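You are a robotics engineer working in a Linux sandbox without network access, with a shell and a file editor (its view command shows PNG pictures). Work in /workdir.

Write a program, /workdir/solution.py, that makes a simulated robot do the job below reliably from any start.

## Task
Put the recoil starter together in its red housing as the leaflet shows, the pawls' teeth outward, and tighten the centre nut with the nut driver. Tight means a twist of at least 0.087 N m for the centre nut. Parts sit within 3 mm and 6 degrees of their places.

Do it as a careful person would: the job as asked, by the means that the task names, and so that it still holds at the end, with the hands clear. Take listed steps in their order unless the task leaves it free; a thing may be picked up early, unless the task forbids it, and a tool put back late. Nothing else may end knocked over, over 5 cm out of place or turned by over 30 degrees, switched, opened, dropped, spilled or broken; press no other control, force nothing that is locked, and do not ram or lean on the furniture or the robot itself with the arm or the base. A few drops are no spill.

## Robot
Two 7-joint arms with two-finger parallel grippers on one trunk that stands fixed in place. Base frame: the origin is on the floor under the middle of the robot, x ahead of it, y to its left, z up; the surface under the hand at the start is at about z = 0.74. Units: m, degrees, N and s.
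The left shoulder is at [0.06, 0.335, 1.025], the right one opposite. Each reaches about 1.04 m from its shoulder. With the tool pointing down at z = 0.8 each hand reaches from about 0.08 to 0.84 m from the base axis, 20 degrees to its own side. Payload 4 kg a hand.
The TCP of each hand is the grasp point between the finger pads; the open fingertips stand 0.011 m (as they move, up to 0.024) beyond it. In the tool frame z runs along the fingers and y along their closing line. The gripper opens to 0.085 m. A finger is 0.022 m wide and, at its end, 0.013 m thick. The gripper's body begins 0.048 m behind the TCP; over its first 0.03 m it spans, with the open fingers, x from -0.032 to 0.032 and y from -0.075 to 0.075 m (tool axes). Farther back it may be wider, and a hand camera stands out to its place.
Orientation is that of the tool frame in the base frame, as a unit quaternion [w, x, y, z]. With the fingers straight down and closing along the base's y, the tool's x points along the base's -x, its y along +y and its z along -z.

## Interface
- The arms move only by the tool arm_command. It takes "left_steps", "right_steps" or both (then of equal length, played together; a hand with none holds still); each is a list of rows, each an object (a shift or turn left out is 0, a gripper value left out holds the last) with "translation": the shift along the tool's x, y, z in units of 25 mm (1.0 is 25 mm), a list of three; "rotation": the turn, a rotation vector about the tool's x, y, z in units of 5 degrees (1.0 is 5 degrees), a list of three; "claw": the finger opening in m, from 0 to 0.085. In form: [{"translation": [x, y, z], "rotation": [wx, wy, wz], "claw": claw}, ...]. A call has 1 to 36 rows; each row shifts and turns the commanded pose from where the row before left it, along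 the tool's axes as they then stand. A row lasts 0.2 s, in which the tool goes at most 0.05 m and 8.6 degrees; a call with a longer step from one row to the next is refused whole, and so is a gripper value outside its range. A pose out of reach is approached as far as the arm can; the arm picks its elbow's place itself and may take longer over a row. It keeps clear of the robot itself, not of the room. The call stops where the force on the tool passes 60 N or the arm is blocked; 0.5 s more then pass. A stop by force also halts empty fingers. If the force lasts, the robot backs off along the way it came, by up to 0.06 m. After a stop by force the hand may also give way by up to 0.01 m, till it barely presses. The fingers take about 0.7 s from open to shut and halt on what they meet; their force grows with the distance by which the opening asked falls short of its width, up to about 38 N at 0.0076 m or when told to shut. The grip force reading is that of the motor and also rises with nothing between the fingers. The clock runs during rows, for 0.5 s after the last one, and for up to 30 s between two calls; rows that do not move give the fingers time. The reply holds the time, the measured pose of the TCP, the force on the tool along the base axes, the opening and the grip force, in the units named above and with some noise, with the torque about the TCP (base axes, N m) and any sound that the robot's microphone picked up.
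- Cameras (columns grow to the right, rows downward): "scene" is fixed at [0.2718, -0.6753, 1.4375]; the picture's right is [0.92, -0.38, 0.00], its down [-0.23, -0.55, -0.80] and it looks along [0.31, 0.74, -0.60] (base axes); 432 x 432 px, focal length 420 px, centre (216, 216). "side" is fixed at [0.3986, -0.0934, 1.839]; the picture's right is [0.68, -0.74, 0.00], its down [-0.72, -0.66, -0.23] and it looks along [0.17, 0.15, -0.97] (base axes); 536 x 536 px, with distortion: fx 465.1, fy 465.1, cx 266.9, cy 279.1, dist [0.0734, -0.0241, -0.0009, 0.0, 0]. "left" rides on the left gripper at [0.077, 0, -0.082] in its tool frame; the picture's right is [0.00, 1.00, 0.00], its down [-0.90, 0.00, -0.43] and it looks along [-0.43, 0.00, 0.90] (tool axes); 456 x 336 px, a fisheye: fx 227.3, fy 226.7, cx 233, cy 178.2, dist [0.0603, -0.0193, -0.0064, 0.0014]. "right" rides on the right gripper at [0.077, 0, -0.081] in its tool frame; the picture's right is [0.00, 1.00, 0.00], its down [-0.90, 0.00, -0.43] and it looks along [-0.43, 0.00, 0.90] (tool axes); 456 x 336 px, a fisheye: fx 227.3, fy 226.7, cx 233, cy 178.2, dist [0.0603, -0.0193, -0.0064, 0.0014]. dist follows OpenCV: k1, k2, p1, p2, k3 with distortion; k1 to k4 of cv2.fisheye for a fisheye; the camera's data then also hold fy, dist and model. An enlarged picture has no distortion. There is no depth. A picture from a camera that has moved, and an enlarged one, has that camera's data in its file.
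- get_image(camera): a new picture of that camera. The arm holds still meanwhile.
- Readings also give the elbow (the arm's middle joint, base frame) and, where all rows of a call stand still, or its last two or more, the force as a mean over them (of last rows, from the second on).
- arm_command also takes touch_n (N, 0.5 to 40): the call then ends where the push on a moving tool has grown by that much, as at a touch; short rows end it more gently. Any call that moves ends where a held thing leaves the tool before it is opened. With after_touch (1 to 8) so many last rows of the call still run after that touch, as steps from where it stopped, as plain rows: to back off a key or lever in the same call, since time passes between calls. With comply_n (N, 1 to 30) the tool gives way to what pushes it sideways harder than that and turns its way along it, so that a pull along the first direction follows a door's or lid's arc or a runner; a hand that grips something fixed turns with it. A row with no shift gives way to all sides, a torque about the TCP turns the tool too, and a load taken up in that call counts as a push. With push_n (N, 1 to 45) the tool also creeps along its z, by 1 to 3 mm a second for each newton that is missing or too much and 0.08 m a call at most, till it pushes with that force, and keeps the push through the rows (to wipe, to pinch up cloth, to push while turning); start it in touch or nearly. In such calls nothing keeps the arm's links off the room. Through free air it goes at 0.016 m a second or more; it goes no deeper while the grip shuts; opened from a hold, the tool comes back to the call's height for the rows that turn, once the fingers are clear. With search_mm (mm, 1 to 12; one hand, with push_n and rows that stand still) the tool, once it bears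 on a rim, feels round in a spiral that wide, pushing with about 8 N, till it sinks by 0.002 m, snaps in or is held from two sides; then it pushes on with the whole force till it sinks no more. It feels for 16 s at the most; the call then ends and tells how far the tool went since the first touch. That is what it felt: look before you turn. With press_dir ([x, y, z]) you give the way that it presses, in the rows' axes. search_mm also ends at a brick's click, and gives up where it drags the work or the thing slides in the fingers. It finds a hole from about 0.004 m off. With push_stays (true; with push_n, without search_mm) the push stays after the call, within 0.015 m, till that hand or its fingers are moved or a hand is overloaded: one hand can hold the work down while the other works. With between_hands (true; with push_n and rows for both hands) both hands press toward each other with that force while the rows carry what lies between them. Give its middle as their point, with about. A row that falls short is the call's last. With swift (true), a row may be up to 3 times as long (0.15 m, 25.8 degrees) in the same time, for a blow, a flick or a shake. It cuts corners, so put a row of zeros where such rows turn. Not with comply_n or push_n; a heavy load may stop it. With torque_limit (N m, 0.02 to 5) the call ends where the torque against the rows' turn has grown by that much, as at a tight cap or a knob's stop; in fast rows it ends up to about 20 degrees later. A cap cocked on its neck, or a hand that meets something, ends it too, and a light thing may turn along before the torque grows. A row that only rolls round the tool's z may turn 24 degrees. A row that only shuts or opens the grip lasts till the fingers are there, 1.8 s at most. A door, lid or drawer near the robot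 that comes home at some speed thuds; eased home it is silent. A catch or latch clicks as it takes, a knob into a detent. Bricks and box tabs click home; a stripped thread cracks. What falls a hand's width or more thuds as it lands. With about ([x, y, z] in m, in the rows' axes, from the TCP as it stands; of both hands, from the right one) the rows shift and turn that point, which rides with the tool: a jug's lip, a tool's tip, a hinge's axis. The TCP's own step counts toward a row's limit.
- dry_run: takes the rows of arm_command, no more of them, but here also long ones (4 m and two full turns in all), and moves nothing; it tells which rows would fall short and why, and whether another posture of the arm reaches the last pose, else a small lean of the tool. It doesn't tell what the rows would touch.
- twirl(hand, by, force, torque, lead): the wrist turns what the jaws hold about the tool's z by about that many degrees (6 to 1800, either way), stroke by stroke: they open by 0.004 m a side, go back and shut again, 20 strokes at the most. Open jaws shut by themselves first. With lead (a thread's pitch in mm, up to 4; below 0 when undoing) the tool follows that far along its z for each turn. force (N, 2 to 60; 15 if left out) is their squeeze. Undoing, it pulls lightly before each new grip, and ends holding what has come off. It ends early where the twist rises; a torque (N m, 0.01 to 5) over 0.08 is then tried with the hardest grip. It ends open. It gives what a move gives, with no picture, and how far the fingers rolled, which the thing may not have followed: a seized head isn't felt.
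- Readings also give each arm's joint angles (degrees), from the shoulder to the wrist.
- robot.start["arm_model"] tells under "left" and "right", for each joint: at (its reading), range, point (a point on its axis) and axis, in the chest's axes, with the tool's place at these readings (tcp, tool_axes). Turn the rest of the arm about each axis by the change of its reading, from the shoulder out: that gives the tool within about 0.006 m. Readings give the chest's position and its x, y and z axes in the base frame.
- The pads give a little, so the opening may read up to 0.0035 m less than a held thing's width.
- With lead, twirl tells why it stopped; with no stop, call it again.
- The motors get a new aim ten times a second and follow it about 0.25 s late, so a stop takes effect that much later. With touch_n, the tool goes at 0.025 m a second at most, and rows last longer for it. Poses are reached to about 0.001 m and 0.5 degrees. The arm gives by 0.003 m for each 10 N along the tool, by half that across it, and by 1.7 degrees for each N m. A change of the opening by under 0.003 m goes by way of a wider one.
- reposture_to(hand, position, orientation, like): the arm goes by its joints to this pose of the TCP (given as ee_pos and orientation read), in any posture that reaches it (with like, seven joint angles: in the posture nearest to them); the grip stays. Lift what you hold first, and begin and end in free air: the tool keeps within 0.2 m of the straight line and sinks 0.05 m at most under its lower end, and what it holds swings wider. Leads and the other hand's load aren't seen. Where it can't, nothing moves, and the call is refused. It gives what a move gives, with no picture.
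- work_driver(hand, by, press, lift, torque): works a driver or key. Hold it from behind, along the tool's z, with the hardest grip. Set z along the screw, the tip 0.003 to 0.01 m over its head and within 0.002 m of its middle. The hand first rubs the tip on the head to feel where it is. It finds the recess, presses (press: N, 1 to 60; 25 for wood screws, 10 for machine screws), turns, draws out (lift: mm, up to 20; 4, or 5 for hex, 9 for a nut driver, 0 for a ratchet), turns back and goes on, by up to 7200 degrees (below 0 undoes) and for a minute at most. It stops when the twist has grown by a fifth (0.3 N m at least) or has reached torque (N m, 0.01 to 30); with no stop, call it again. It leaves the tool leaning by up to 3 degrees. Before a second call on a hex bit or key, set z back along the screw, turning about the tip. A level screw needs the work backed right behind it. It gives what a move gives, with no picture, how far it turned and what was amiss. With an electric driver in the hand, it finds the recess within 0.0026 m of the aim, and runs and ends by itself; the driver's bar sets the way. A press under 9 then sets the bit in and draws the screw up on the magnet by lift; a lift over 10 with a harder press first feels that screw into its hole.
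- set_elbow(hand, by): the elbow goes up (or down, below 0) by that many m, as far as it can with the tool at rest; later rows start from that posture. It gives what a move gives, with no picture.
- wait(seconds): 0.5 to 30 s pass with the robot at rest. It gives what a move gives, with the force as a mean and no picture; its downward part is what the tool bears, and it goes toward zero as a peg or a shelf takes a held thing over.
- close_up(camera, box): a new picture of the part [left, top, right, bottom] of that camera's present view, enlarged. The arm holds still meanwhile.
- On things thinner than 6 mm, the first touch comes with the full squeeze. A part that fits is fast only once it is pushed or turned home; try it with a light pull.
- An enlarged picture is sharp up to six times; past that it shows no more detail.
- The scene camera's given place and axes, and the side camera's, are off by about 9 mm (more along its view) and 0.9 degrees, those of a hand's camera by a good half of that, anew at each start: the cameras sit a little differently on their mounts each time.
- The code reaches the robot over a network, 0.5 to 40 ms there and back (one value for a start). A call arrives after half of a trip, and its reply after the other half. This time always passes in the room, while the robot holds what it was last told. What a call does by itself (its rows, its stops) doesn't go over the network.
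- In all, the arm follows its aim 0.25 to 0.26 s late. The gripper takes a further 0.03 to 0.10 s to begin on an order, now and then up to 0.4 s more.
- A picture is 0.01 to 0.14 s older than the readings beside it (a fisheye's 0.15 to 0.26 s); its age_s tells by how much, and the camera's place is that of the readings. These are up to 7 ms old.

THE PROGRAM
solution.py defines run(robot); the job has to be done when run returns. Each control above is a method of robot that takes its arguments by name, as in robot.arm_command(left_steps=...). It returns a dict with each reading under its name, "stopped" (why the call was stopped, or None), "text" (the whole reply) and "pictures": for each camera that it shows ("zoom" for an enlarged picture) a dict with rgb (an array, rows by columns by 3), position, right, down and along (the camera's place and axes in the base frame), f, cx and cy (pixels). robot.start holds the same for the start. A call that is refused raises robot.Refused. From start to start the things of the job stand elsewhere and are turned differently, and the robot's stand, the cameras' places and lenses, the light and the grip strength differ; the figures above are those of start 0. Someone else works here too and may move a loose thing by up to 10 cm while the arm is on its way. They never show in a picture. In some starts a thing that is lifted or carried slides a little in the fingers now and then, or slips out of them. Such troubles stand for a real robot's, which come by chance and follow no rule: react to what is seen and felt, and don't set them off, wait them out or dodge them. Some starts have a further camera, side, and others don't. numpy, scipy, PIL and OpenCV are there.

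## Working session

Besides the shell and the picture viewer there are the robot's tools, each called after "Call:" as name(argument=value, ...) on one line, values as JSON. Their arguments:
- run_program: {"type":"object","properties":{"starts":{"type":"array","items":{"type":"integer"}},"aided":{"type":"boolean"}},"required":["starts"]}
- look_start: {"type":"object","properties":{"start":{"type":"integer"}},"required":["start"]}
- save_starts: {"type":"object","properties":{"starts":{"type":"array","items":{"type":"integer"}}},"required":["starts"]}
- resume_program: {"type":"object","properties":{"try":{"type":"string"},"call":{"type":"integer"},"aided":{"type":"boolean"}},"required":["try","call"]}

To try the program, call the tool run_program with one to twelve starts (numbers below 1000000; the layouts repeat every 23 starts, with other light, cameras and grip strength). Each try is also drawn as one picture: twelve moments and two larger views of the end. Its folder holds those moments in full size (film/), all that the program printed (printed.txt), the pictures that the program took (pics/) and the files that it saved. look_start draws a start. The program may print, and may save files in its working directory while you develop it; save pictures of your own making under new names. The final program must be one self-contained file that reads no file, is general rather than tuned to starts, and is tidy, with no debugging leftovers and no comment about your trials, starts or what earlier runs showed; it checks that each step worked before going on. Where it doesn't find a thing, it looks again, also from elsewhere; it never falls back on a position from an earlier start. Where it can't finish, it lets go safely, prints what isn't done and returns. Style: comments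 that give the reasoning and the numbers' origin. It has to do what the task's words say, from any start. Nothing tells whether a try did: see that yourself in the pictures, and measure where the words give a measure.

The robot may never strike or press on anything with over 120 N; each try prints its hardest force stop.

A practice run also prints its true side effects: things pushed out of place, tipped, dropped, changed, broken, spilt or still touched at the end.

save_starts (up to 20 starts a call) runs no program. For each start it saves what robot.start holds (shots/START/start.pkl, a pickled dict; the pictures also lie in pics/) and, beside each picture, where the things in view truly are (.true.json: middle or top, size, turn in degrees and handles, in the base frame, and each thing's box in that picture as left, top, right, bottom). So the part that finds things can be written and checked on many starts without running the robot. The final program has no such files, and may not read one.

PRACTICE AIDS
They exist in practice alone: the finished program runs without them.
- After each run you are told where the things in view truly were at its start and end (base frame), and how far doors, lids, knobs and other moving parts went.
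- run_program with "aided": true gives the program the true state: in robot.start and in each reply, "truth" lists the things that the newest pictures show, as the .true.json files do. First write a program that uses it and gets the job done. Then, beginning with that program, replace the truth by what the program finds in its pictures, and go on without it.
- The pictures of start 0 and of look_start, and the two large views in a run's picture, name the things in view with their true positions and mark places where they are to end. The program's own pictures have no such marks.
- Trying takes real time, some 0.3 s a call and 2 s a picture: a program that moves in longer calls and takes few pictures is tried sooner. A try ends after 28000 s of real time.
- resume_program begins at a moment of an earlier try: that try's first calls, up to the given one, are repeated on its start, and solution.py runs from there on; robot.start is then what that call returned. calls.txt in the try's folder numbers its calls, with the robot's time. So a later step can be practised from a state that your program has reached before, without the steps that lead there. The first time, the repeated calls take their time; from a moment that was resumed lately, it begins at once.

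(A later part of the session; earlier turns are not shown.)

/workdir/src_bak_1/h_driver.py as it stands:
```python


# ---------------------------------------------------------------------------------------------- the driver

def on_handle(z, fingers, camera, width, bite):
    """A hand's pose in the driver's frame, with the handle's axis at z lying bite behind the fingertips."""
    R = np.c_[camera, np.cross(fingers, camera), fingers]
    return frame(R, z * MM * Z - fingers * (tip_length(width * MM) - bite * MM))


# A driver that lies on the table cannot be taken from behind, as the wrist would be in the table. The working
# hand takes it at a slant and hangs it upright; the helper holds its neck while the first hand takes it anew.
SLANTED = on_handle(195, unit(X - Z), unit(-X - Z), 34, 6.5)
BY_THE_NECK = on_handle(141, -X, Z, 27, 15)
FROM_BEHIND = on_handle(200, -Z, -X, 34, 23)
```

```bash
cd /workdir; cat src/h_driver.py; cat build.py; cat dev/harness.py; cat dev/r14.py
```

```text
# ---------------------------------------------------------------------------------------------- the driver

# A driver that lies on the table cannot be taken from behind, as the wrist would be in the table. It is taken
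# from the side instead, by the waist of its handle, where it neither rolls nor creeps out of the pads. The hand
# then swings round the post with it, which the wrist allows from 90 to 14 degrees off the line from the shoulder.
NECK, NECK_WIDTH, NECK_SLANT = 139.5 * MM, 28 * MM, 25
SWING = (90, 14)
SNUG_DEPTH = 7.5 * MM       # from the stud's top down to the finger-tight nut's underside
HOOK_LEAN, HOOK_OFFSET = 6, 1.3 * MM        # the stud leaves the socket 2.2 mm to each side
ENGAGED = 2.3 * MM          # half the nut's height; a socket that leans on the nut is at most 1.4 mm below its top
FINAL_TWIST = 0.22      # N m: the 0.087 asked for, plus what side forces on the socket add to the wrist's reading


def lift_path(hand, tool):
    """From where the driver lies up to a height at which it can swing upright, and back to stay in reach."""
    return [shifted(tool, up * Z - back * hand.outward(tool[:3, 3])) for up, back in ((0.04, 0.004), (0.24, 0.12))]


def plan_driver(bench, hands, driver):
    """The deepest grip on the driver's neck. The hand may have to lean round the handle to reach it."""
    pads = box_corners(gripper_boxes(NECK_WIDTH, 4 * MM)[[0, 1, 4, 5]])
    options = []
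    for hand, lean in itertools.product(hands, range(-24, 25, 2)):
        R = turn(Z, lean) @ turn(Y, NECK_SLANT + 90)
        tool = driver.pose @ frame(R, NECK * Z)
        tool = tool @ frame(p=Z * (driver.bottom + 0.8 * MM - apply(tool, pads)[:, 2].min()) / tool[2, 2])
        hold = inv(tool) @ driver.pose
        bite = tip_length(NECK_WIDTH) - apply(hold, NECK * Z)[2]
        if (bite > 2 * MM and all(hand.reaches(T) for T in (tool, *lift_path(hand, tool)))
                and bench.is_clear(tool, gripper_boxes(NECK_WIDTH, 6 * MM), 2 * MM, driver)):
            options.append((bite, Grip(hand, driver, NECK_WIDTH, tool, hold, 0, 6 * MM)))
    return max(options, key=lambda option: option[0], default=(0, None))[1]


class Tightening(Assembly):
    """Tightening the nut with the driver."""

    tight = False
    driver_home = None

    def helper(self, grip):
        return next(hand for hand in self.hands if hand is not grip.hand)

    def swing_range(self, hand):
        """The driver's yaws at the start and at the end of a stroke."""
        ahead = heading(hand.outward(self.bench.on_post(0)))
        return sorted((ahead + hand.sign * a for a in SWING), reverse=True)

    def upright(self, grip, height):
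        """The tool's pose that holds the driver upright, so many millimetres over the stud."""
        return level(self.bench.on_post(STUD_TOP + height), np.mean(self.swing_range(grip.hand))) @ inv(grip.hold)

    def lift_driver(self):
        grip = plan_driver(self.bench, self.hands, self.find(DRIVER))
        if grip is None:
            raise Trouble('the fingers cannot get at the nut driver')
        self.pick(grip)
        if self.driver_home is None:
            self.driver_home = grip.hand.pose @ grip.hold
        grip.goal = self.driver_home
        grip.hand.move(lift_path(grip.hand, grip.hand.aim)[0], shift=10 * MM)
        return grip

    def stand_driver(self, grip):
        """Swings the lifted driver upright over the stud, and has the other hand look on from its side."""
        hand, helper = grip.hand, self.helper(grip)
        high = lift_path(hand, grip.tool)[1]
        hand.move(high, self.upright(grip, 42), self.upright(grip, 16))
        # The helper lies level and points at the driver, so that its camera has all of it in view.
        inward = -helper.sign * Y
        lookout = frame(np.c_[Z, np.cross(inward, Z), inward], self.bench.on_post(STUD_TOP + 82) - 0.15 * inward)
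        helper.move(shifted(lookout, 0.05 * Z - 0.1 * inward), lookout, opening=0.085)
        return grip

    def sight(self, grip, yaw):
        """Measures the socket anew, as the driver rocks in the fingers with every stroke, and the nut with it.

        Seen in the same pictures, the two are placed without the cameras' errors. Returns the pose of the nut's top."""
        hands, stud = [grip.hand, self.helper(grip)], self.bench.on_post(STUD_TOP)
        # Straight under the socket, the nut would be cut off by the edge of the hand's own picture.
        beside = level(stud, yaw) @ frame(p=np.array([-14, -hands[1].sign * 13, 6]) * MM)
        grip.hand.move(beside @ inv(grip.hold), still=STILL_ROWS)
        expected = grip.hand.pose @ grip.hold
        fingers = [(Fingers(hand.opening), hand.pose) for hand in hands]
        whole = [hand.look(DRIVER.centre(expected), DRIVER.radius + 20 * MM) for hand in hands]
        swings = sorted(itertools.product(range(-25, 26, 5), range(-15, 16, 5)), key=np.linalg.norm)
        starts = [expected @ turned(np.eye(4), turn(X, a) @ turn(Y, b), NECK * Z) for a, b in swings]
        score, driver = best_fit(DRIVER, starts, whole, 0.55, [3 * MM] * 3 + [3, 3, 0.01], 5 * MM, fingers)
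        log('whole', round(score, 2), rotvec((inv(expected) @ driver)[:3, :3]))
        if score > 0.4:
            grip.hold = inv(grip.hand.pose) @ driver
        if score < 0.4 or abs(grip.hold[1, 2]) > 0.12 or angle(driver[:3, 2], Z) > 6:
            raise Trouble('the nut driver has swung in the fingers')
        close = [hand.look((SOCKET.centre(driver) + stud) / 2, 32 * MM) for hand in hands]
        driver = fit(SOCKET, driver, close, [2 * MM] * 3 + [0.1, 0.1, 0.01], 2 * MM)
        socket = [(SOCKET, driver)]
        starts = [level(stud - SNUG_DEPTH * Z, a) for a in range(0, 60, 15)]
        score, nut = best_fit(NUT, starts, close, 1, [2 * MM] * 3 + [0.03, 0.03, 10], 2 * MM, socket)
        log('sight', round(agreement(DRIVER, driver, whole, fingers), 2), [round(agreement(SOCKET, driver, [v]), 2) for v in close],
            [round(agreement(NUT, nut, [v], socket), 2) for v in close], 'tip', (inv(expected) @ driver)[:3, 3] * 1e3,
            'nut', (nut[:3, 3] - stud) * 1e3, round(heading(nut[:3, 0]) % 60),
            'neck', apply(inv(grip.hand.pose) @ driver, NECK * Z) * 1e3, grip.hand.opening, keep(driver, nut, close))
        if min(score, agreement(SOCKET, driver, close)) < 0.25:
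            raise Trouble('the cameras do not show the socket and the nut')
        grip.hold = inv(grip.hand.pose) @ driver
        return shifted(nut, NUT.height * Z)

    def engage(self, grip, top):
        """Sets the socket on the nut, whose top has a pose. Tells whether it went on.

        Set down squarely, the socket would have to be right to 0.2 mm. So it leans, and one side of its rim dips past
        a corner of the nut. It is drawn back till that side hooks the corner, and is turned till it drops on."""
        hand = grip.hand
        first, last = self.swing_range(hand)
        # The socket's corners lie within 20 degrees of the driver's x axis, so it starts that far short of the nut's.
        first -= max(0, (first - heading(top[:3, 0]) + 8) % 60 - 28)
        corner = turn(Z, first + 50 + wrap(heading(top[:3, 0]) - first + 10, 60)) @ X
        trace = []

        def tool(yaw, lean, offset, height):
            R = turn(np.cross(Z, corner), lean) @ turn(Z, yaw)
            return frame(R, top[:3, 3] + offset * corner + height * Z) @ inv(grip.hold)

        def tip():
            return (hand.pose @ grip.hold)[:3, 3] - top[:3, 3]

        def rub(start, end, rows):
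            poses = [tool(*state, tip()[2]) for state in np.linspace(start, end, rows + 1)[1:]]
            stopped = hand.follow(poses, push_n=2.5, press_dir=(-grip.hold[:3, 2]).tolist())
            trace.append((round(end[0]), (np.r_[tip() @ corner, tip() @ np.cross(Z, corner), tip()[2]] * 1e3).round(1)))
            if stopped:
                raise Trouble(f'the {hand.side} hand {stopped}')
            return end

        state = (first, HOOK_LEAN, HOOK_OFFSET)
        hand.move(tool(*state, 9 * MM))
        for height, touch in ((4.5 * MM, None), (1.5 * MM, 3), (-2 * MM, 3)):
            if hand.nudge(HOOK_OFFSET * corner + height * Z - tip(), touch):
                break
        state = rub(state, state, 3)
        on_top = tip()[2]
        for yaw in [first - 2, *np.arange(first - 10, last, -8)]:
            if tip()[2] < -ENGAGED:
                break
            if tip()[2] > min(on_top + 0.9 * MM, 1.5 * MM):     # it is on the stud, or has ridden over the corner
                log('  lost', *(f'{a}:{t}' for a, t in trace))
                return False
            state = rub(state, (yaw, HOOK_LEAN, -0.85 * HOOK_OFFSET), 6)
        rub(state, (state[0] - 3, 0, 0), 5)
        log('  hook', *(f'{a}:{t}' for a, t in trace))
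        return tip()[2] < -ENGAGED

    def swing_driver(self, grip, tip, end, **options):
        """Turns the driver about its tip to the yaw end. Returns why it stopped early, or None."""
        start = grip.hand.pose @ grip.hold
        yaws = np.linspace(heading(start[:3, 0]), end, 2 + int(abs(heading(start[:3, 0]) - end) / 7.5))
        error = inv(level(tip, yaws[0])) @ start        # what is left of the lean is taken out in the first rows
        poses = [level(tip, yaw) @ blend(error, np.eye(4), min(1.0, k / 3)) for k, yaw in enumerate(yaws)]
        stopped = grip.hand.follow([pose @ inv(grip.hold) for pose in poses[1:]], **options)
        log('stroke', round(yaws[0]), round(heading((grip.hand.pose @ grip.hold)[:3, 0])), round(end), stopped and stopped[:50], grip.hand.force,
            self.link.readings[grip.hand.side + '_moment'])
        if stopped and 'torque grew' not in stopped:
            raise Trouble(f'the {grip.hand.side} hand {stopped}')
        return stopped

    def stroke(self, grip, top, end):
        """Turns the engaged driver clockwise to the yaw end. Tells whether the twist stopped it first."""
        hand = grip.hand
        driver = hand.pose @ grip.hold
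        # The rim is kept off the washer, which would drag the reel round.
        tip = np.array([*top[:2], min(driver[2, 3] + MM, top[2] - 3.3 * MM)])
        hand.move(level(tip, heading(driver[:3, 0])) @ inv(grip.hold), shift=MM)
        for _ in range(2):      # one stop may be a catch; a tight nut stops it again after it has been eased
            stopped = self.swing_driver(grip, tip, end, torque_limit=FINAL_TWIST)
            hand.move(level(tip, heading((hand.pose @ grip.hold)[:3, 0]) + 4) @ inv(grip.hold))
            if not stopped:
                return False
        return True

    def work_nut(self, grip):
        """Sets the driver on the nut and turns it, again and again till the nut is tight."""
        hand = grip.hand
        first, last = self.swing_range(hand)
        for _ in range(10):     # it takes three or four strokes; after many misses a fresh grip does better
            top = self.sight(grip, first - 20)
            engaged = self.engage(grip, top)
            self.tight = engaged and self.stroke(grip, top[:3, 3], last)
            hand.nudge((top[2, 3] + 9 * MM - (hand.pose @ grip.hold)[2, 3]) * Z)
            log('try', engaged, self.tight, truth_of(self, 'centre nut', 'steel', 'plate', 'reel'))
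            if self.tight:
                return

    def withdraw_helper(self, helper):
        if angle(helper.pose[:3, 2], -Z) > 45:
            helper.move(shifted(helper.aim, 0.05 * Z + 0.1 * helper.sign * Y), self.parking(helper))

    def return_driver(self, grip):
        """Lays the driver down where it was first taken from."""
        hand = grip.hand
        self.withdraw_helper(self.helper(grip))
        low, high = lift_path(hand, grip.goal @ inv(grip.hold))
        if angle((hand.pose @ grip.hold)[:3, 2], Z) < 70:
            hand.move(shifted(hand.aim, 30 * MM * Z), self.upright(grip, 42))
        else:
            hand.move(shifted(hand.aim, max(0.0, high[2, 3] - 0.1 - hand.aim[2, 3]) * Z - 0.04 * hand.outward(hand.aim[:3, 3])))
        hand.move(high, low)
        self.lower(grip, -4 * MM, touch=3)
        self.let_go(hand)

    def tighten(self):
        if not self.tight:
            grip = self.lift_driver()
            self.stand_driver(grip)
            self.work_nut(grip)
            self.return_driver(grip)
        return self.tight

    def tidy_driver(self):
        """Tells whether the driver lies where it lay, to half of what is allowed. If not, it is carried there."""
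        driver, home = self.find(DRIVER), self.driver_home
        log('driver off', flat_distance(driver.centre, DRIVER.centre(home)), angle(driver.pose[:3, 2], home[:3, 2]))
        if flat_distance(driver.centre, DRIVER.centre(home)) < 0.025 and angle(driver.pose[:3, 2], home[:3, 2]) < 15:
            return True
        self.return_driver(self.lift_driver())
        return False


# ------------------------------------------------------------------------------------------- the whole job

class Job(Tightening):
    def get_ready(self):
        for hand in self.hands:
            hand.unwind(self.parking(hand))
        self.calibrate()
        return True

    def steps(self):
        """What is to be done, in order: a name, and a function that works on it and tells when it is done."""
        yield 'finding the housing', self.get_ready
        yield 'finding the parts', self.take_stock
        for i, (shape, height) in enumerate(STACK):
            count = STACK[:i + 1].count((shape, height))
            yield f'fitting the {shape.name}', functools.partial(self.fit_part, shape, height, count)
        yield 'running the nut down', self.run_nut_down
        # The driver's strokes drag the reel on by about 4 degrees, and it may end up to 6 from its place.
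        yield 'setting the reel ahead', functools.partial(self.true_up_reel, 2.5, 2)
        yield 'tightening the nut', self.tighten
        yield 'putting the driver back', self.tidy_driver
        yield 'lining the reel up', functools.partial(self.true_up_reel, 0, 4.5)

    def recover(self):
        """After a failed step: empties the hands and lifts them, so that the step can begin afresh."""
        for hand in self.hands:
            hand.aim = hand.pose
        for hand in list(self.hands):
            grip = hand.grip
            if hand.astray and not (grip and grip.thing.shape is DRIVER):
                self.straighten(hand)
            if grip is None:
                self.withdraw_helper(hand)
                hand.move(self.raised(hand, hand.aim))
            elif not grip.holds():
                self.note_loss(grip)
            elif grip.thing.shape is DRIVER:
                self.return_driver(grip)
            else:
                self.put_aside(grip)

    def persevere(self, step):
        troubled = False
        for _ in range(12):
            try:
                if troubled:
                    self.recover()
                troubled = False
                if step():
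                    return
            except Trouble as trouble:
                print(f'Trying again, as {trouble}.')
                troubled = True
            except (ValueError, LookupError, cv2.error) as error:
                log(traceback.format_exc())
                print(f'Trying again, as a picture or a plan could not be worked out ({error}).')
                troubled = True
        raise GiveUp('it failed again and again')

    def withdraw(self):
        """Leaves both hands empty and clear of the work, as far as that can be done safely."""
        for _ in range(3):
            try:
                self.recover()
                for hand in self.hands:
                    self.park(hand)
                return
            except (Trouble, GiveUp) as trouble:
                print(f'The hands are not yet clear, as {trouble}.')


def run(robot):
    job = Job(robot)
    steps = list(job.steps())
    try:
        while steps:
            job.persevere(steps[0][1])
            steps.pop(0)
            checkpoint(job, len(steps))
        print('The starter is assembled and its nut is tight.')
    except GiveUp as reason:
        print(f'Gave up, as {reason}. Not done: {", ".join(name for name, _ in steps)}.')
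    job.withdraw()
import glob, sys
extra = sys.argv[1:]
src = ''.join(open(f).read() for f in sorted(glob.glob('/workdir/src/*.py')))
open('/workdir/dev/sol.py', 'w').write(src.rstrip() + '\n')
open('/workdir/solution.py', 'w').write(src.rstrip() + '\n' + ''.join('\n\n' + open(f).read() for f in extra))
import pickle, os, glob, time, traceback
np.set_printoptions(suppress=True, linewidth=200, precision=2)
CALLS, JOB, LAST = [0], [], {}
LOGFILE = open('log.txt', 'w')
def fmt(x):
    if isinstance(x, np.ndarray) and x.shape == (3,) and np.abs(x).max() < 1.2 and x[2] > .7 and x[0] > .3: return np.round(x, 4).tolist()
    return round(float(x), 4) if isinstance(x, float) else x
def log(*a):
    builtin_print('[%d %.0f]' % (CALLS[0], JOB[0].link.readings['t'] if JOB else 0), *map(fmt, a), flush=True, file=LOGFILE)
import builtins; builtin_print = builtins.print
def print(*a):
    log('!!', *a); builtin_print('[%d]' % CALLS[0], *a, flush=True)
_call = Link.call
def _counted(self, control, **k):
    CALLS[0] += 1
    r = _call(self, control, **k)
    if r.get('truth') is not None and r.get('pictures'): LAST['truth'] = r['truth']
    if r.get('stopped'): log('  stop', control, r['stopped'][:60] if 'as much as was asked' in r['stopped'] else r['stopped'])
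    for key in r:
        if 'sound' in key or 'heard' in key: log('  SOUND', r[key])
    return r
Link.call = _counted
_init = Workshop.__init__
def _init2(self, robot):
    _init(self, robot); JOB.append(self)
Workshop.__init__ = _init2
SH = {v.name: v for v in list(globals().values()) if isinstance(v, Shape)}
TRUE = {HOLDER: 'holder', REEL: 'reel', PLATE: 'plate', CASSETTE: 'cassette', BLUE_WASHER: 'blue', STEEL_WASHER: 'steel', PAWL: 'pawl', SPRING: 'friction', NUT: 'centre nut', DRIVER: 'driver', LEAFLET: 'leaflet'}
def seen(job, shape):
    return [(t['centre'], t['yaw'], t.get('tilt')) for t in LAST.get('truth', []) if TRUE[shape] in t['name']]
def stock_report(job):
    return ''.join('\n      %s %s rest %d' % (t.shape.name, t.centre.round(3).tolist(), t.shape.rests.index(t.rest)) for t in job.bench.things)
def checkpoint(job, left):
    st = dict(things=[(t.shape.name, t.pose, t.measured, t.seated) for t in job.bench.things], hands={h.side: (h.mount, h.camera_turn, h.aim, h.lens, h.shoulder) for h in job.hands}, first=job.hands[0].side, calls=CALLS[0], left=left)
    pickle.dump(st, open(f'state_{CALLS[0]}.pkl', 'wb')); log('CHECKPOINT', left, 'cpu', round(time.process_time()))
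save = checkpoint
def restore(cls, robot, path, call=None):
    st = pickle.load(open(path, 'rb'))
    job = cls.__new__(cls); job.link = Link(robot); job.hands = []; job.wide_views, job.tiles = [], []
    for side in (st['first'], 'left' if st['first'] == 'right' else 'right'):
        h = Hand.__new__(Hand); h.astray = False; h.link, h.side, h.sign, h.grip = job.link, side, 1 if side == 'left' else -1, None
        h.mount, h.camera_turn, h.aim, h.lens, h.shoulder = st['hands'][side]; job.hands.append(h)
    job.bench = Bench(st['things'][0][1])
    for n, T, m, s in st['things'][1:]:
        t = Thing(SH[n], T); t.measured, t.seated = m, s; job.bench.things.append(t)
    CALLS[0] = call or st['calls']; JOB.append(job); job.left = st.get('left')
    if call:
        for h in job.hands: h.aim = h.pose
    return job
def go_on(robot, path):
    job = restore(Job, robot, path)
    steps = list(job.steps())[-job.left:]
    while steps:
        job.persevere(steps.pop(0)[1]); checkpoint(job, len(steps))
    job.withdraw()
def tail(r):
    return {k: v for k, v in r.items() if not k.startswith(('left', 'right', 'chest')) and k not in ('t', 'text', 'truth', 'pictures') and v is not None}
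def true(r, name):
    return [(t['centre'], t['yaw'], t.get('tilt'), t['foot_top_z']) for t in r.get('truth', []) if name in t['name']]
def truth_of(job, *names):
    r = job.link.robot.get_image(camera='scene'); CALLS[0] += 1
    return [(true(r, n)[0][1], true(r, n)[0][3][0]) if true(r, n) else None for n in names]
DUMP = []
def dump():
    for t in DUMP:
        for v in t[3]: v.fields = {}
    pickle.dump([(a, b, c, [v.__dict__ for v in d], [(f.boxes, p) for f, p in e if isinstance(f, Fingers)]) for a, b, c, d, e in DUMP], open('dump.pkl', 'wb'))
KEPT = []
def keep(*a):
    KEPT.append([[{k: x for k, x in v.__dict__.items() if k not in ('fields', 'tones')} for v in t] if isinstance(t, list) else t for t in a])
    pickle.dump(KEPT[-1], open(f'kept_{CALLS[0]}.pkl', 'wb')); return ''
def plain(v): return {k: x for k, x in v.__dict__.items() if k not in ('fields', 'tones')}
_look = Hand.look
TRUTHS = {}
def _look2(self, *a):
    v = _look(self, *a); v.side, v.tool, v.opening = self.side, self.pose, self.opening
    for t in LAST.get('truth', []):
        if not any(flat_distance(t['centre'], u['centre']) < .01 for u in TRUTHS.setdefault(t['name'], [])): TRUTHS[t['name']].append(t)
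    return v
Hand.look = _look2
def keep_survey(job):
    pickle.dump(dict(housing=job.bench.housing.pose, wide=[plain(v) for v in job.wide_views], tiles=[plain(v) for v in job.tiles],
                     truth=[t for ts in TRUTHS.values() for t in ts], things=[(t.shape.name, t.pose, t.measured, t.seated) for t in job.bench.things]), open(f'survey_{CALLS[0]}.pkl', 'wb')); TRUTHS.clear()
def keep_look(job, shape, views, guess, reach, lost):
    pickle.dump(dict(shape=shape.name, views=[plain(v) for v in views], guess=guess, reach=reach, lost=lost, truth=[t for t in LAST.get('truth', []) if TRUE[shape] in t['name']],
                     things=[(t.shape.name, t.pose, t.measured, t.seated) for t in job.bench.things]), open(f'look_{CALLS[0]}.pkl', 'wb')); return ''
import random
RNG = random.Random(); DROPPED = []
_bring = Assembly.bring
def _bring2(self, grip, height):
    hand, shape = grip.hand, grip.thing.shape
    if not grip.fitting or shape in DROPPED or shape not in DROP: return _bring(self, grip, height)
    DROPPED.append(shape)
    tool = shifted(grip.goal, height * Z) @ inv(grip.hold)
    hand.move(self.raised(hand, hand.aim))
    rows = hand.rows([self.raised(hand, tool)]); n = len(rows)
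    length = flat_distance(hand.aim[:3, 3], tool[:3, 3]); d = RNG.uniform(0.02, 0.17)
    k = int(np.clip(round(n * (1 - d / length)) - 1, 0, n - 1))
    rows[k]['claw'] = min(0.085, grip.width + 0.025)
    for i in range(0, n, 36): hand.command(rows[i:i + 36])
    hand.aim = hand.pose; hand.set_opening(max(0, grip.width - SQUEEZE)); self.link.call('get_image', camera=hand.side)
    log('DROP', shape.name, round(d, 3), seen(self, shape))
    raise Trouble('the test dropped it')
Assembly.bring = _bring2
DROP = [CASSETTE, BLUE_WASHER, REEL, PAWL, SPRING, PLATE, STEEL_WASHER, NUT]
def run(robot):
    job = Job(robot); RNG.seed(int(abs(robot.start['left_ee_pos'][0]) * 1e4) + 1)
    steps = list(job.steps())[:10] + [('nut', functools.partial(job.fit_part, NUT, STUD_TOP, 1))]
    try:
        while steps:
            job.persevere(steps[0][1]); steps.pop(0); checkpoint(job, len(steps))
        print('all in')
    except GiveUp as reason:
        print(f'Gave up, as {reason}: {steps[0][0]}')
    job.withdraw()
```

```bash
cd /workdir; python3 build.py dev/harness.py; cat dev/pl.py; cat dev/t2.py; ls dev; ls runs | tail -20
```

```text
from data import *
import time, types; cv2.setNumThreads(1)
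SH={v.name:v for v in list(globals().values()) if isinstance(v,Shape)}
def make(s):
    start=pickle.load(open(f'/workdir/shots/{s}/start.pkl','rb'))
    link=Link(types.SimpleNamespace(start=start)); hands=[Hand(link,'left'),Hand(link,'right')]
    L=pickle.load(open(f'bench{s}.pkl','rb')); B=Bench(L[0][1]); B.things+=[Thing(SH[n],T) for n,T in L[1:]]
    return B,hands
def desc(g):
    if g is None: return 'NONE'
    rel=g.goal@inv(g.hold); tip=apply(g.tool,Z*tip_length(g.width))[2]-g.thing.bottom
    return '%s w%.0f r%.0f>%.0f t%.0f>%.0f tip%.1f u%.0f drop%.1f p%.0f'%(g.hand.side[0],g.width*1e3,g.hand.roll(g.tool),g.hand.roll(rel),angle(g.tool[:3,2],-Z),angle(rel[:3,2],-Z),tip*1e3,apply(g.hold,g.thing.shape.middle)[0]*1e3,g.drop*1e3,g.play*1e3)
SEATS=[(CASSETTE,16),(BLUE_WASHER,28),(REEL,33),(PAWL,0),(PAWL,1),(SPRING,63),(PLATE,75),(STEEL_WASHER,87),(NUT,96)]
if __name__=='__main__':
 for s in [int(a) for a in sys.argv[1:]]:
  B,hands=make(s); print('START',s)
  def move(t,flip):
    t0=time.time(); g=plan_move(B,hands,t,flip); print('   move',t.shape.name,flip,desc(g),g and g.goal[:2,3],round(time.time()-t0))
    if g:
      t.pose=g.goal; r=t.rest if not flip else next(r for r in t.shape.rests if np.allclose(r.down,old.onto))
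      t.pose=t.shape.resting(swing(t.pose[:3,:3]@r.down,-Z)@t.pose[:3,:3],t.centre,t.bottom)
    return g
  for t in B.things[1:]:
    old=t.rest
    if flat_distance(t.centre,B.on_post(0))<.08: move(t,old.onto is not None)
  for shape,h in SEATS:
    t=next(t for t in B.things if t.shape is shape and not t.seated)
    if shape is PAWL:
      reel=next(t for t in B.things if t.shape is REEL); goals=[reel.pose@level([0,0,0],180*k)@level([.027,0,.023]) for k in (0,1)]
      goals=[g for g in goals if all(flat_distance(g[:3,3],o.centre)>.01 for o in B.things if o.seated)]
    else: goals=[level(B.on_post(h),y) for y in ((90,270) if shape is REEL else range(0,360,10))]
    for k in range(5):
      old=t.rest
      if old.onto is not None:
        if not move(t,True) and not move(t,False): break
        continue
      t0=time.time(); g=plan_fitting(B,hands,t,goals); print('  ',shape.name,desc(g),round(time.time()-t0))
      if g: t.pose=g.goal; t.seated=True; break
      if not move(t,False): break
from ov import *
import types
def mkjob(start, state):
    s0=pickle.load(open(f'/workdir/shots/{start}/start.pkl','rb')); st=load_state(state)
    job=Job(types.SimpleNamespace(start=s0)); SH={v.name:v for v in globals().values() if isinstance(v,Shape)}
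    job.bench=Bench(st['things'][0][1])
    for n,T,m,s in st['things'][1:]:
        t=Thing(SH[n],T); t.measured,t.seated=m,s; job.bench.things.append(t)
    return job
if __name__=='__main__':
    job=mkjob(2,'/workdir/runs/038_start2/state_94.pkl')
    job.bench.things=[t for t in job.bench.things if not(t.shape is PAWL and t.centre[1]>0)]
    c=[t for t in job.bench.things if t.shape is CASSETTE][0]
    g=plan_fitting(job.bench,job.hands,c,job.seats(CASSETTE,16))
    print(g.hand.side, angle(g.tool[:3,2],-Z), CASSETTE.centre(g.hold)*1e3, tip_length(.058), g.drop, g.hand.roll(g.tool))
bench0.pkl
bench1.pkl
bench10.pkl
bench11.pkl
bench2.pkl
bench3.pkl
bench4.pkl
bench5.pkl
bench6.pkl
bench8.pkl
bench9.pkl
blue.pkl
cal0.pkl
cal0.py
cal1.py
cassette.pkl
chk.py
col.py
collect.py
data.py
dd.py
dims.py
drv.py
e1.py
e10.py
e2.py
e3.py
e4.py
e5.py
e6.py
e7.py
e8.py
e9.py
ed.py
friction.pkl
harness.py
lk.py
loc.py
m2.py
m3.py
m4.py
meas.py
mk.py
mont.py
nut.pkl
ov.py
ov2.py
ov3.py
pawl.pkl
pl.py
plate.pkl
pw.py
r1.py
r10.py
r11.py
r12.py
r13.py
r14.py
r2.py
r3.py
r4.py
r5.py
r6.py
r7.py
r8.py
r9.py
reel.pkl
rp.py
sk.py
sol.py
steel.pkl
sv.py
sv2.py
t1.py
t2.py
x0.py
038_start2
038_start3
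039_start5
039_start7
040_start23
040_start24
040_start25
040_start26
040_start27
040_start28
040_start29
040_start30
040_start31
040_start32
040_start33
040_start34
041_start2
041_start8
042_start10
042_start23
```

```bash
cd /workdir/dev; export OMP_NUM_THREADS=1; (timeout 900 python3 pl.py 0 1 2 3 4 5 6 8 9 10 11 > /tmp/pl.txt 2>&1 &); sleep 200; cat /tmp/pl.txt
```

```text
START 0
   spring cassette l w58 r41>43 t8>8 tip2.4 u0 drop13.0 p4 1
   blue washer r w34 r53>58 t0>0 tip0.0 u0 drop0.6 p4 0
   rope reel l w48 r130>120 t0>0 tip18.0 u-0 drop0.0 p4 0
   pawl NONE 0
   move pawl False l w18 r151>104 t0>0 tip6.0 u-11 drop0.0 p4 [0.55 0.21] 1
   pawl NONE 0
   move pawl False l w18 r104>64 t0>0 tip6.0 u-11 drop0.0 p4 [0.55 0.21] 1
   pawl NONE 0
   move pawl False l w18 r64>104 t0>0 tip6.0 u-11 drop0.0 p4 [0.55 0.21] 1
   pawl NONE 0
   move pawl False l w18 r104>64 t0>0 tip6.0 u-11 drop0.0 p4 [0.55 0.21] 1
   pawl NONE 0
   move pawl False l w18 r64>104 t0>0 tip6.0 u-11 drop0.0 p4 [0.55 0.21] 1
   pawl NONE 0
   move pawl False l w18 r104>64 t0>0 tip6.0 u-11 drop0.0 p4 [0.55 0.21] 1
   pawl NONE 0
   move pawl False l w18 r64>104 t0>0 tip6.0 u-11 drop0.0 p4 [0.55 0.21] 1
   pawl NONE 0
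   move pawl False l w18 r104>64 t0>0 tip6.0 u-11 drop0.0 p4 [0.55 0.21] 1
   pawl NONE 0
   move pawl False l w18 r64>104 t0>0 tip6.0 u-11 drop0.0 p4 [0.55 0.21] 1
   pawl NONE 0
   move pawl False l w18 r104>64 t0>0 tip6.0 u-11 drop0.0 p4 [0.55 0.21] 1
   friction spring r w20 r65>68 t0>0 tip0.8 u0 drop0.0 p4 0
   guide plate r w27 r58>58 t0>0 tip3.4 u0 drop0.0 p4 0
   steel washer r w21 r28>28 t0>0 tip-1.6 u0 drop1.9 p4 0
   centre nut NONE 0
   move centre nut False r w10 r56>20 t14>14 tip3.3 u8 drop0.0 p4 [ 0.7  -0.13] 0
   centre nut r w10 r78>78 t0>0 tip0.7 u0 drop0.0 p4 0
START 1
   move pawl False l w18 r140>99 t0>0 tip6.0 u-11 drop0.0 p4 [0.51 0.26] 1
   spring cassette l w58 r61>65 t0>0 tip1.4 u0 drop14.0 p4 1
   blue washer l w34 r60>55 t0>0 tip0.0 u0 drop0.6 p4 0
   rope reel l w48 r121>115 t0>0 tip18.0 u0 drop0.0 p4 0
   pawl NONE 0
   move pawl False l w18 r137>172 t14>14 tip5.4 u-12 drop0.0 p4 [ 0.5  -0.11] 0
   pawl NONE 0
   move pawl False l w19 r11>51 t0>0 tip6.0 u12 drop0.0 p4 [ 0.49 -0.11] 1
   pawl NONE 0
   move pawl False l w19 r51>90 t0>0 tip6.0 u12 drop0.0 p4 [ 0.49 -0.11] 1
   pawl NONE 0
   move pawl False l w18 r72>33 t0>0 tip6.0 u11 drop0.0 p4 [ 0.49 -0.11] 1
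   pawl NONE 0
   move pawl False l w19 r51>90 t0>0 tip6.0 u12 drop0.0 p4 [ 0.49 -0.11] 1
   pawl NONE 0
   move pawl False l w18 r72>33 t0>0 tip6.0 u11 drop0.0 p4 [ 0.49 -0.11] 1
   pawl NONE 0
   move pawl False l w19 r51>90 t0>0 tip6.0 u12 drop0.0 p4 [ 0.49 -0.11] 1
   pawl NONE 0
   move pawl False l w18 r72>33 t0>0 tip6.0 u11 drop0.0 p4 [ 0.49 -0.11] 1
   pawl NONE 0
   move pawl False l w19 r51>90 t0>0 tip6.0 u12 drop0.0 p4 [ 0.49 -0.11] 1
   pawl NONE 0
   move pawl False l w18 r72>33 t0>0 tip6.0 u11 drop0.0 p4 [ 0.49 -0.11] 1
   friction spring l w20 r57>55 t0>0 tip0.8 u0 drop0.0 p4 1
   guide plate r w27 r59>61 t0>0 tip3.4 u0 drop0.0 p4 0
   steel washer l w21 r54>55 t0>0 tip-1.6 u-0 drop1.9 p4 0
   centre nut l w10 r86>85 t0>0 tip0.8 u0 drop0.0 p4 0
START 2
   move pawl False l w24 r79>34 t0>0 tip0.9 u3 drop0.0 p4 [0.7  0.18] 1
   spring cassette l w58 r56>60 t0>0 tip1.4 u0 drop14.0 p4 1
   blue washer r w34 r52>48 t0>0 tip0.0 u0 drop0.6 p4 0
   rope reel l w48 r79>120 t0>0 tip18.0 u-0 drop0.0 p4 0
   pawl NONE 0
   move pawl False l w18 r103>63 t0>0 tip6.0 u-11 drop0.0 p4 [0.7  0.18] 0
   pawl NONE 0
   move pawl False l w18 r63>103 t0>0 tip6.0 u-11 drop0.0 p4 [0.7  0.18] 0
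   pawl NONE 0
   move pawl False l w18 r103>63 t0>0 tip6.0 u-11 drop0.0 p4 [0.7  0.18] 0
   pawl NONE 0
   move pawl False l w18 r63>103 t0>0 tip6.0 u-11 drop0.0 p4 [0.7  0.18] 0
   pawl NONE 0
   move pawl False l w18 r103>63 t0>0 tip6.0 u-11 drop0.0 p4 [0.7  0.18] 0
   pawl NONE 0
   move pawl False l w18 r63>103 t0>0 tip6.0 u-11 drop0.0 p4 [0.7  0.18] 1
   pawl NONE 0
   move pawl False l w18 r103>63 t0>0 tip6.0 u-11 drop0.0 p4 [0.7  0.18] 0
   pawl NONE 0
   move pawl False l w18 r63>103 t0>0 tip6.0 u-11 drop0.0 p4 [0.7  0.18] 0
   pawl NONE 0
   move pawl False l w18 r103>63 t0>0 tip6.0 u-11 drop0.0 p4 [0.7  0.18] 0
   pawl NONE 0
   move pawl False l w18 r63>103 t0>0 tip6.0 u-11 drop0.0 p4 [0.7  0.18] 0
   friction spring r w20 r57>58 t0>0 tip0.8 u0 drop0.0 p4 0
   guide plate r w27 r57>58 t0>0 tip3.4 u0 drop0.0 p4 0
   steel washer r w21 r29>28 t0>0 tip-1.6 u0 drop1.9 p4 0
   centre nut l w10 r108>111 t0>0 tip0.8 u-6 drop0.0 p4 0
START 3
   move friction spring False l w20 r110>80 t0>0 tip0.8 u6 drop0.0 p4 [ 0.46 -0.16] 2
   spring cassette l w58 r39>39 t16>16 tip3.9 u5 drop11.0 p4 1
   blue washer r w34 r59>64 t0>0 tip0.0 u0 drop0.6 p4 0
   rope reel l w48 r50>124 t0>0 tip18.0 u0 drop0.0 p4 0
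   pawl NONE 0
   move pawl False l w19 r29>61 t0>0 tip6.0 u12 drop0.0 p4 [0.65 0.16] 1
   pawl NONE 0
   move pawl False l w19 r61>101 t0>0 tip6.0 u12 drop0.0 p4 [0.65 0.16] 1
   pawl NONE 0
   move pawl False l w18 r83>43 t0>0 tip6.0 u11 drop0.0 p4 [0.65 0.16] 1
   pawl NONE 0
   move pawl False l w19 r61>101 t0>0 tip6.0 u12 drop0.0 p4 [0.65 0.16] 1
   pawl NONE 0
   move pawl False l w18 r83>43 t0>0 tip6.0 u11 drop0.0 p4 [0.65 0.16] 1
   pawl NONE 0
   move pawl False l w19 r61>101 t0>0 tip6.0 u12 drop0.0 p4 [0.65 0.16] 1
   pawl NONE 0
   move pawl False l w18 r83>43 t0>0 tip6.0 u11 drop0.0 p4 [0.65 0.16] 1
   pawl NONE 0
   move pawl False l w19 r61>101 t0>0 tip6.0 u12 drop0.0 p4 [0.65 0.16] 1
   pawl NONE 0
   move pawl False l w18 r83>43 t0>0 tip6.0 u11 drop0.0 p4 [0.65 0.16] 1
   pawl NONE 0
   move pawl False l w19 r61>101 t0>0 tip6.0 u12 drop0.0 p4 [0.65 0.16] 0
   friction spring l w20 r60>64 t0>0 tip1.0 u0 drop0.0 p4 0
   guide plate r w27 r56>54 t0>0 tip3.4 u0 drop0.0 p4 0
   steel washer r w21 r36>34 t0>0 tip-1.6 u0 drop1.9 p4 0
   centre nut r w10 r189>194 t0>0 tip0.8 u-8 drop0.0 p4 0
START 4
   move pawl False l w19 r141>179 t0>0 tip6.0 u12 drop0.0 p4 [0.57 0.3 ] 1
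   spring cassette l w58 r59>60 t0>0 tip1.4 u0 drop14.0 p4 1
   blue washer l w34 r57>60 t0>0 tip0.0 u0 drop0.6 p4 0
   rope reel l w48 r176>110 t0>0 tip18.0 u0 drop0.0 p4 0
   move pawl True NONE None 0
   move pawl False l w15 r132>93 t28>28 tip6.0 u-2 drop0.0 p4 [ 0.56 -0.1 ] 0
   move pawl True r w15 r122>118 t35>51 tip7.2 u-3 drop0.0 p4 [ 0.56 -0.1 ] 0
   move pawl True r w15 r74>80 t35>25 tip7.6 u-4 drop0.1 p4 [ 0.56 -0.1 ] 0
   move pawl True l w24 r70>77 t49>35 tip9.1 u-0 drop0.0 p4 [ 0.57 -0.1 ] 0
   pawl NONE 0
   move pawl False l w18 r129>89 t0>0 tip6.0 u-11 drop0.0 p4 [ 0.57 -0.1 ] 1
   pawl NONE 0
   move pawl False l w18 r89>49 t0>0 tip6.0 u-11 drop0.0 p4 [ 0.57 -0.1 ] 1
   pawl NONE 0
   move pawl False l w19 r57>97 t0>0 tip6.0 u-12 drop0.0 p4 [ 0.57 -0.1 ] 1
   pawl NONE 0
   move pawl False l w18 r89>49 t0>0 tip6.0 u-11 drop0.0 p4 [ 0.57 -0.1 ] 1
   pawl NONE 0
   move pawl False l w19 r57>97 t0>0 tip6.0 u-12 drop0.0 p4 [ 0.57 -0.1 ] 1
   pawl NONE 0
   move pawl False l w18 r89>49 t0>0 tip6.0 u-11 drop0.0 p4 [ 0.57 -0.1 ] 1
   friction spring r w20 r160>164 t0>0 tip0.8 u6 drop0.0 p4 1
   guide plate r w27 r58>58 t8>8 tip4.8 u0 drop0.0 p4 0
   steel washer r w21 r20>25 t0>0 tip-1.6 u-0 drop1.9 p4 0
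   centre nut l w10 r73>70 t0>0 tip0.8 u0 drop0.0 p4 0
START 5
   move pawl False l w10 r31>79 t0>0 tip0.8 u-14 drop0.0 p4 [0.6  0.26] 1
   spring cassette l w58 r63>65 t0>0 tip1.4 u0 drop14.0 p4 1
   blue washer l w34 r62>65 t0>0 tip0.0 u0 drop0.6 p4 0
   rope reel l w48 r43>115 t0>0 tip18.0 u-0 drop0.0 p4 0
   pawl NONE 0
   move pawl False l w24 r61>93 t0>0 tip0.9 u-13 drop0.0 p4 [0.44 0.26] 2
   pawl NONE 0
   move pawl False l w18 r159>200 t0>0 tip6.0 u11 drop0.0 p4 [0.45 0.26] 1
   pawl NONE 0
   move pawl False l w19 r38>78 t0>0 tip6.0 u-12 drop0.0 p4 [0.45 0.26] 1
   pawl NONE 0
   move pawl False l w18 r60>100 t0>0 tip6.0 u-11 drop0.0 p4 [0.45 0.26] 1
   pawl NONE 0
   move pawl False l w18 r100>60 t0>0 tip6.0 u-11 drop0.0 p4 [0.45 0.26] 1
   pawl NONE 0
   move pawl False l w18 r60>100 t0>0 tip6.0 u-11 drop0.0 p4 [0.45 0.26] 1
   pawl NONE 0
   move pawl False l w18 r100>60 t0>0 tip6.0 u-11 drop0.0 p4 [0.45 0.26] 1
   pawl NONE 0
   move pawl False l w18 r60>100 t0>0 tip6.0 u-11 drop0.0 p4 [0.45 0.26] 1
   pawl NONE 0
   move pawl False l w18 r100>60 t0>0 tip6.0 u-11 drop0.0 p4 [0.45 0.26] 1
   pawl NONE 0
   move pawl False l w18 r60>100 t0>0 tip6.0 u-11 drop0.0 p4 [0.45 0.26] 1
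   friction spring l w20 r55>55 t0>0 tip0.8 u0 drop0.0 p4 1
   guide plate r w27 r57>61 t0>0 tip3.4 u0 drop0.0 p4 0
   steel washer r w21 r26>21 t0>0 tip-1.6 u0 drop1.9 p4 0
   centre nut NONE 0
   move centre nut False l w11 r56>25 t0>0 tip0.8 u-8 drop0.0 p4 [ 0.45 -0.21] 1
   centre nut l w10 r74>75 t0>0 tip0.7 u0 drop0.0 p4 0
START 6
   spring cassette l w58 r56>57 t0>0 tip1.4 u0 drop14.0 p4 1
   blue washer r w34 r35>37 t0>0 tip0.0 u0 drop0.6 p4 0
   rope reel l w48 r155>127 t0>0 tip18.0 u0 drop0.0 p4 0
   pawl NONE 0
   move pawl False l w18 r121>86 t0>0 tip6.0 u11 drop0.0 p4 [0.55 0.16] 1
   pawl NONE 1
   move pawl False l w18 r86>46 t0>0 tip6.0 u11 drop0.0 p4 [0.55 0.16] 1
   pawl NONE 0
   move pawl False l w19 r64>104 t0>0 tip6.0 u12 drop0.0 p4 [0.55 0.16] 1
   pawl NONE 0
   move pawl False l w18 r86>46 t0>0 tip6.0 u11 drop0.0 p4 [0.55 0.16] 1
   pawl NONE 0
   move pawl False l w19 r64>104 t0>0 tip6.0 u12 drop0.0 p4 [0.55 0.16] 1
   pawl NONE 0
   move pawl False l w18 r86>46 t0>0 tip6.0 u11 drop0.0 p4 [0.55 0.16] 1
   pawl NONE 0
   move pawl False l w19 r64>104 t0>0 tip6.0 u12 drop0.0 p4 [0.55 0.16] 1
   pawl NONE 0
   move pawl False l w18 r86>46 t0>0 tip6.0 u11 drop0.0 p4 [0.55 0.16] 1
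   pawl NONE 0
   move pawl False l w19 r64>104 t0>0 tip6.0 u12 drop0.0 p4 [0.55 0.16] 1
   pawl NONE 0
   move pawl False l w18 r86>46 t0>0 tip6.0 u11 drop0.0 p4 [0.55 0.16] 1
   move friction spring True l w20 r121>105 t21>44 tip7.3 u-0 drop0.9 p4 [ 0.43 -0.22] 0
   friction spring l w20 r56>57 t0>0 tip0.8 u0 drop0.0 p4 0
   guide plate r w27 r63>67 t0>0 tip3.4 u0 drop0.0 p4 0
   steel washer r w21 r168>167 t0>0 tip-1.6 u0 drop1.9 p4 0
   centre nut r w10 r79>77 t0>0 tip0.8 u0 drop0.0 p4 0
START 8
   spring cassette l w58 r62>65 t0>0 tip1.4 u0 drop14.0 p4 1
   blue washer l w34 r59>55 t0>0 tip0.0 u0 drop0.6 p4 0
   rope reel l w48 r98>115 t0>0 tip18.0 u-0 drop0.0 p4 0
   move pawl True NONE None 0
   move pawl False l w15 r131>172 t0>0 tip2.8 u-0 drop0.0 p4 [ 0.55 -0.11] 0
   move pawl True l w24 r104>106 t49>35 tip9.1 u0 drop0.0 p4 [ 0.54 -0.11] 0
   pawl NONE 0
   move pawl False l w19 r29>69 t0>0 tip6.0 u-12 drop0.0 p4 [ 0.55 -0.11] 1
   pawl NONE 0
   move pawl False l w19 r59>99 t0>0 tip6.0 u-12 drop0.0 p4 [ 0.55 -0.11] 1
   pawl NONE 0
   move pawl False l w18 r91>51 t0>0 tip6.0 u-11 drop0.0 p4 [ 0.55 -0.11] 1
   pawl NONE 0
   move pawl False l w19 r59>99 t0>0 tip6.0 u-12 drop0.0 p4 [ 0.55 -0.11] 1
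   pawl NONE 0
   move pawl False l w18 r91>51 t0>0 tip6.0 u-11 drop0.0 p4 [ 0.55 -0.11] 1
   pawl NONE 0
   move pawl False l w19 r59>99 t0>0 tip6.0 u-12 drop0.0 p4 [ 0.55 -0.11] 1
   pawl NONE 0
   move pawl False l w18 r91>51 t0>0 tip6.0 u-11 drop0.0 p4 [ 0.55 -0.11] 1
   pawl NONE 0
   move pawl False l w19 r59>99 t0>0 tip6.0 u-12 drop0.0 p4 [ 0.55 -0.11] 1
   friction spring r w20 r57>61 t0>0 tip0.8 u0 drop0.0 p4 0
   guide plate r w27 r64>65 t8>8 tip4.8 u0 drop0.0 p4 0
   steel washer r w21 r27>31 t0>0 tip-1.6 u0 drop1.9 p4 0
   centre nut r w10 r68>71 t0>0 tip0.8 u0 drop0.0 p4 0
START 9
   spring cassette l w58 r57>58 t0>0 tip1.4 u0 drop14.0 p4 1
   blue washer l w34 r63>58 t0>0 tip0.0 u0 drop0.6 p4 1
   rope reel l w48 r151>118 t0>0 tip18.0 u0 drop0.0 p4 0
   pawl NONE 0
   move pawl False l w18 r56>20 t0>0 tip6.0 u-11 drop0.0 p4 [0.46 0.26] 1
   pawl NONE 0
   move pawl False l w19 r38>78 t0>0 tip6.0 u-12 drop0.0 p4 [0.46 0.26] 1
   pawl NONE 0
   move pawl False l w18 r60>100 t0>0 tip6.0 u-11 drop0.0 p4 [0.46 0.26] 1
   pawl NONE 0
   move pawl False l w18 r100>60 t0>0 tip6.0 u-11 drop0.0 p4 [0.46 0.26] 1
   pawl NONE 0
   move pawl False l w18 r60>100 t0>0 tip6.0 u-11 drop0.0 p4 [0.46 0.26] 1
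   pawl NONE 0
   move pawl False l w18 r100>60 t0>0 tip6.0 u-11 drop0.0 p4 [0.46 0.26] 1
   pawl NONE 0
   move pawl False l w18 r60>100 t0>0 tip6.0 u-11 drop0.0 p4 [0.46 0.26] 1
   pawl NONE 0
   move pawl False l w18 r100>60 t0>0 tip6.0 u-11 drop0.0 p4 [0.46 0.26] 1
   pawl NONE 0
   move pawl False l w18 r60>100 t0>0 tip6.0 u-11 drop0.0 p4 [0.46 0.26] 1
   pawl NONE 0
   move pawl False l w18 r100>60 t0>0 tip6.0 u-11 drop0.0 p4 [0.46 0.26] 1
   friction spring l w20 r11>18 t0>0 tip0.8 u2 drop0.0 p4 1
   guide plate r w27 r64>64 t0>0 tip3.4 u0 drop0.0 p4 0
   steel washer l w21 r56>58 t0>0 tip-1.6 u-0 drop1.9 p4 0
   centre nut l w10 r58>58 t0>0 tip0.8 u0 drop0.0 p4 0
START 10
   move pawl False l w19 r64>95 t0>0 tip6.0 u-12 drop0.0 p4 [0.63 0.26] 1
   spring cassette l w58 r57>55 t0>0 tip1.4 u0 drop14.0 p4 1
   blue washer r w34 r60>61 t0>0 tip0.0 u0 drop0.6 p4 0
   rope reel l w48 r56>115 t0>0 tip18.0 u0 drop0.0 p4 0
   pawl NONE 0
   move pawl False l w18 r77>37 t0>0 tip6.0 u-11 drop0.0 p4 [0.63 0.26] 1
   pawl NONE 0
   move pawl False l w19 r55>95 t0>0 tip6.0 u-12 drop0.0 p4 [0.63 0.26] 0
   pawl NONE 0
   move pawl False l w18 r77>37 t0>0 tip6.0 u-11 drop0.0 p4 [0.63 0.26] 1
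   pawl NONE 0
   move pawl False l w19 r55>95 t0>0 tip6.0 u-12 drop0.0 p4 [0.63 0.26] 0
   pawl NONE 0
   move pawl False l w18 r77>37 t0>0 tip6.0 u-11 drop0.0 p4 [0.63 0.26] 1
   pawl NONE 0
   move pawl False l w19 r55>95 t0>0 tip6.0 u-12 drop0.0 p4 [0.63 0.26] 0
   pawl NONE 0
   move pawl False l w18 r77>37 t0>0 tip6.0 u-11 drop0.0 p4 [0.63 0.26] 1
   pawl NONE 0
   move pawl False l w19 r55>95 t0>0 tip6.0 u-12 drop0.0 p4 [0.63 0.26] 0
   pawl NONE 0
   move pawl False l w18 r77>37 t0>0 tip6.0 u-11 drop0.0 p4 [0.63 0.26] 1
   pawl NONE 0
   move pawl False l w19 r55>95 t0>0 tip6.0 u-12 drop0.0 p4 [0.63 0.26] 0
   friction spring r w20 r168>171 t8>8 tip2.4 u-0 drop0.0 p4 0
   guide plate r w27 r64>65 t8>8 tip4.8 u0 drop0.0 p4 0
   steel washer r w21 r34>31 t0>0 tip-1.6 u0 drop1.9 p4 0
   move centre nut True l w11 r125>93 t9>47 tip3.8 u8 drop0.0 p2 [ 0.53 -0.08] 1
   centre nut l w10 r41>45 t0>0 tip0.8 u-0 drop0.0 p4 0
START 11
   spring cassette l w58 r63>65 t0>0 tip1.4 u0 drop14.0 p4 1
   blue washer l w34 r61>65 t0>0 tip0.0 u0 drop0.6 p4 0
   rope reel l w48 r103>115 t0>0 tip18.0 u0 drop0.0 p4 0
   move pawl True l w24 r42>44 t21>44 tip6.1 u-3 drop0.0 p4 [ 0.47 -0.15] 0
   move pawl True r w24 r32>77 t35>49 tip7.4 u-1 drop3.9 p4 [ 0.48 -0.15] 0
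   pawl NONE 0
   move pawl False l w18 r98>59 t0>0 tip6.0 u-11 drop0.0 p4 [ 0.48 -0.15] 1
   pawl NONE 0
   move pawl False l w18 r59>98 t0>0 tip6.0 u-11 drop0.0 p4 [ 0.48 -0.15] 1
   pawl NONE 0
   move pawl False l w18 r98>59 t0>0 tip6.0 u-11 drop0.0 p4 [ 0.48 -0.15] 1
   pawl NONE 0
   move pawl False l w18 r59>98 t0>0 tip6.0 u-11 drop0.0 p4 [ 0.48 -0.15] 1
   pawl NONE 0
   move pawl False l w18 r98>59 t0>0 tip6.0 u-11 drop0.0 p4 [ 0.48 -0.15] 1
   pawl NONE 0
   move pawl False l w18 r59>98 t0>0 tip6.0 u-11 drop0.0 p4 [ 0.48 -0.15] 1
   pawl NONE 0
   move pawl False l w18 r98>59 t0>0 tip6.0 u-11 drop0.0 p4 [ 0.48 -0.15] 1
   pawl NONE 0
   move pawl False l w18 r59>98 t0>0 tip6.0 u-11 drop0.0 p4 [ 0.48 -0.15] 1
   friction spring r w20 r66>61 t0>0 tip0.8 u0 drop0.0 p4 0
   guide plate r w27 r64>61 t0>0 tip3.4 u0 drop0.0 p4 0
   steel washer r w21 r10>11 t0>0 tip-1.6 u-0 drop1.9 p4 0
   centre nut l w10 r54>55 t0>0 tip0.8 u0 drop0.0 p4 0
```

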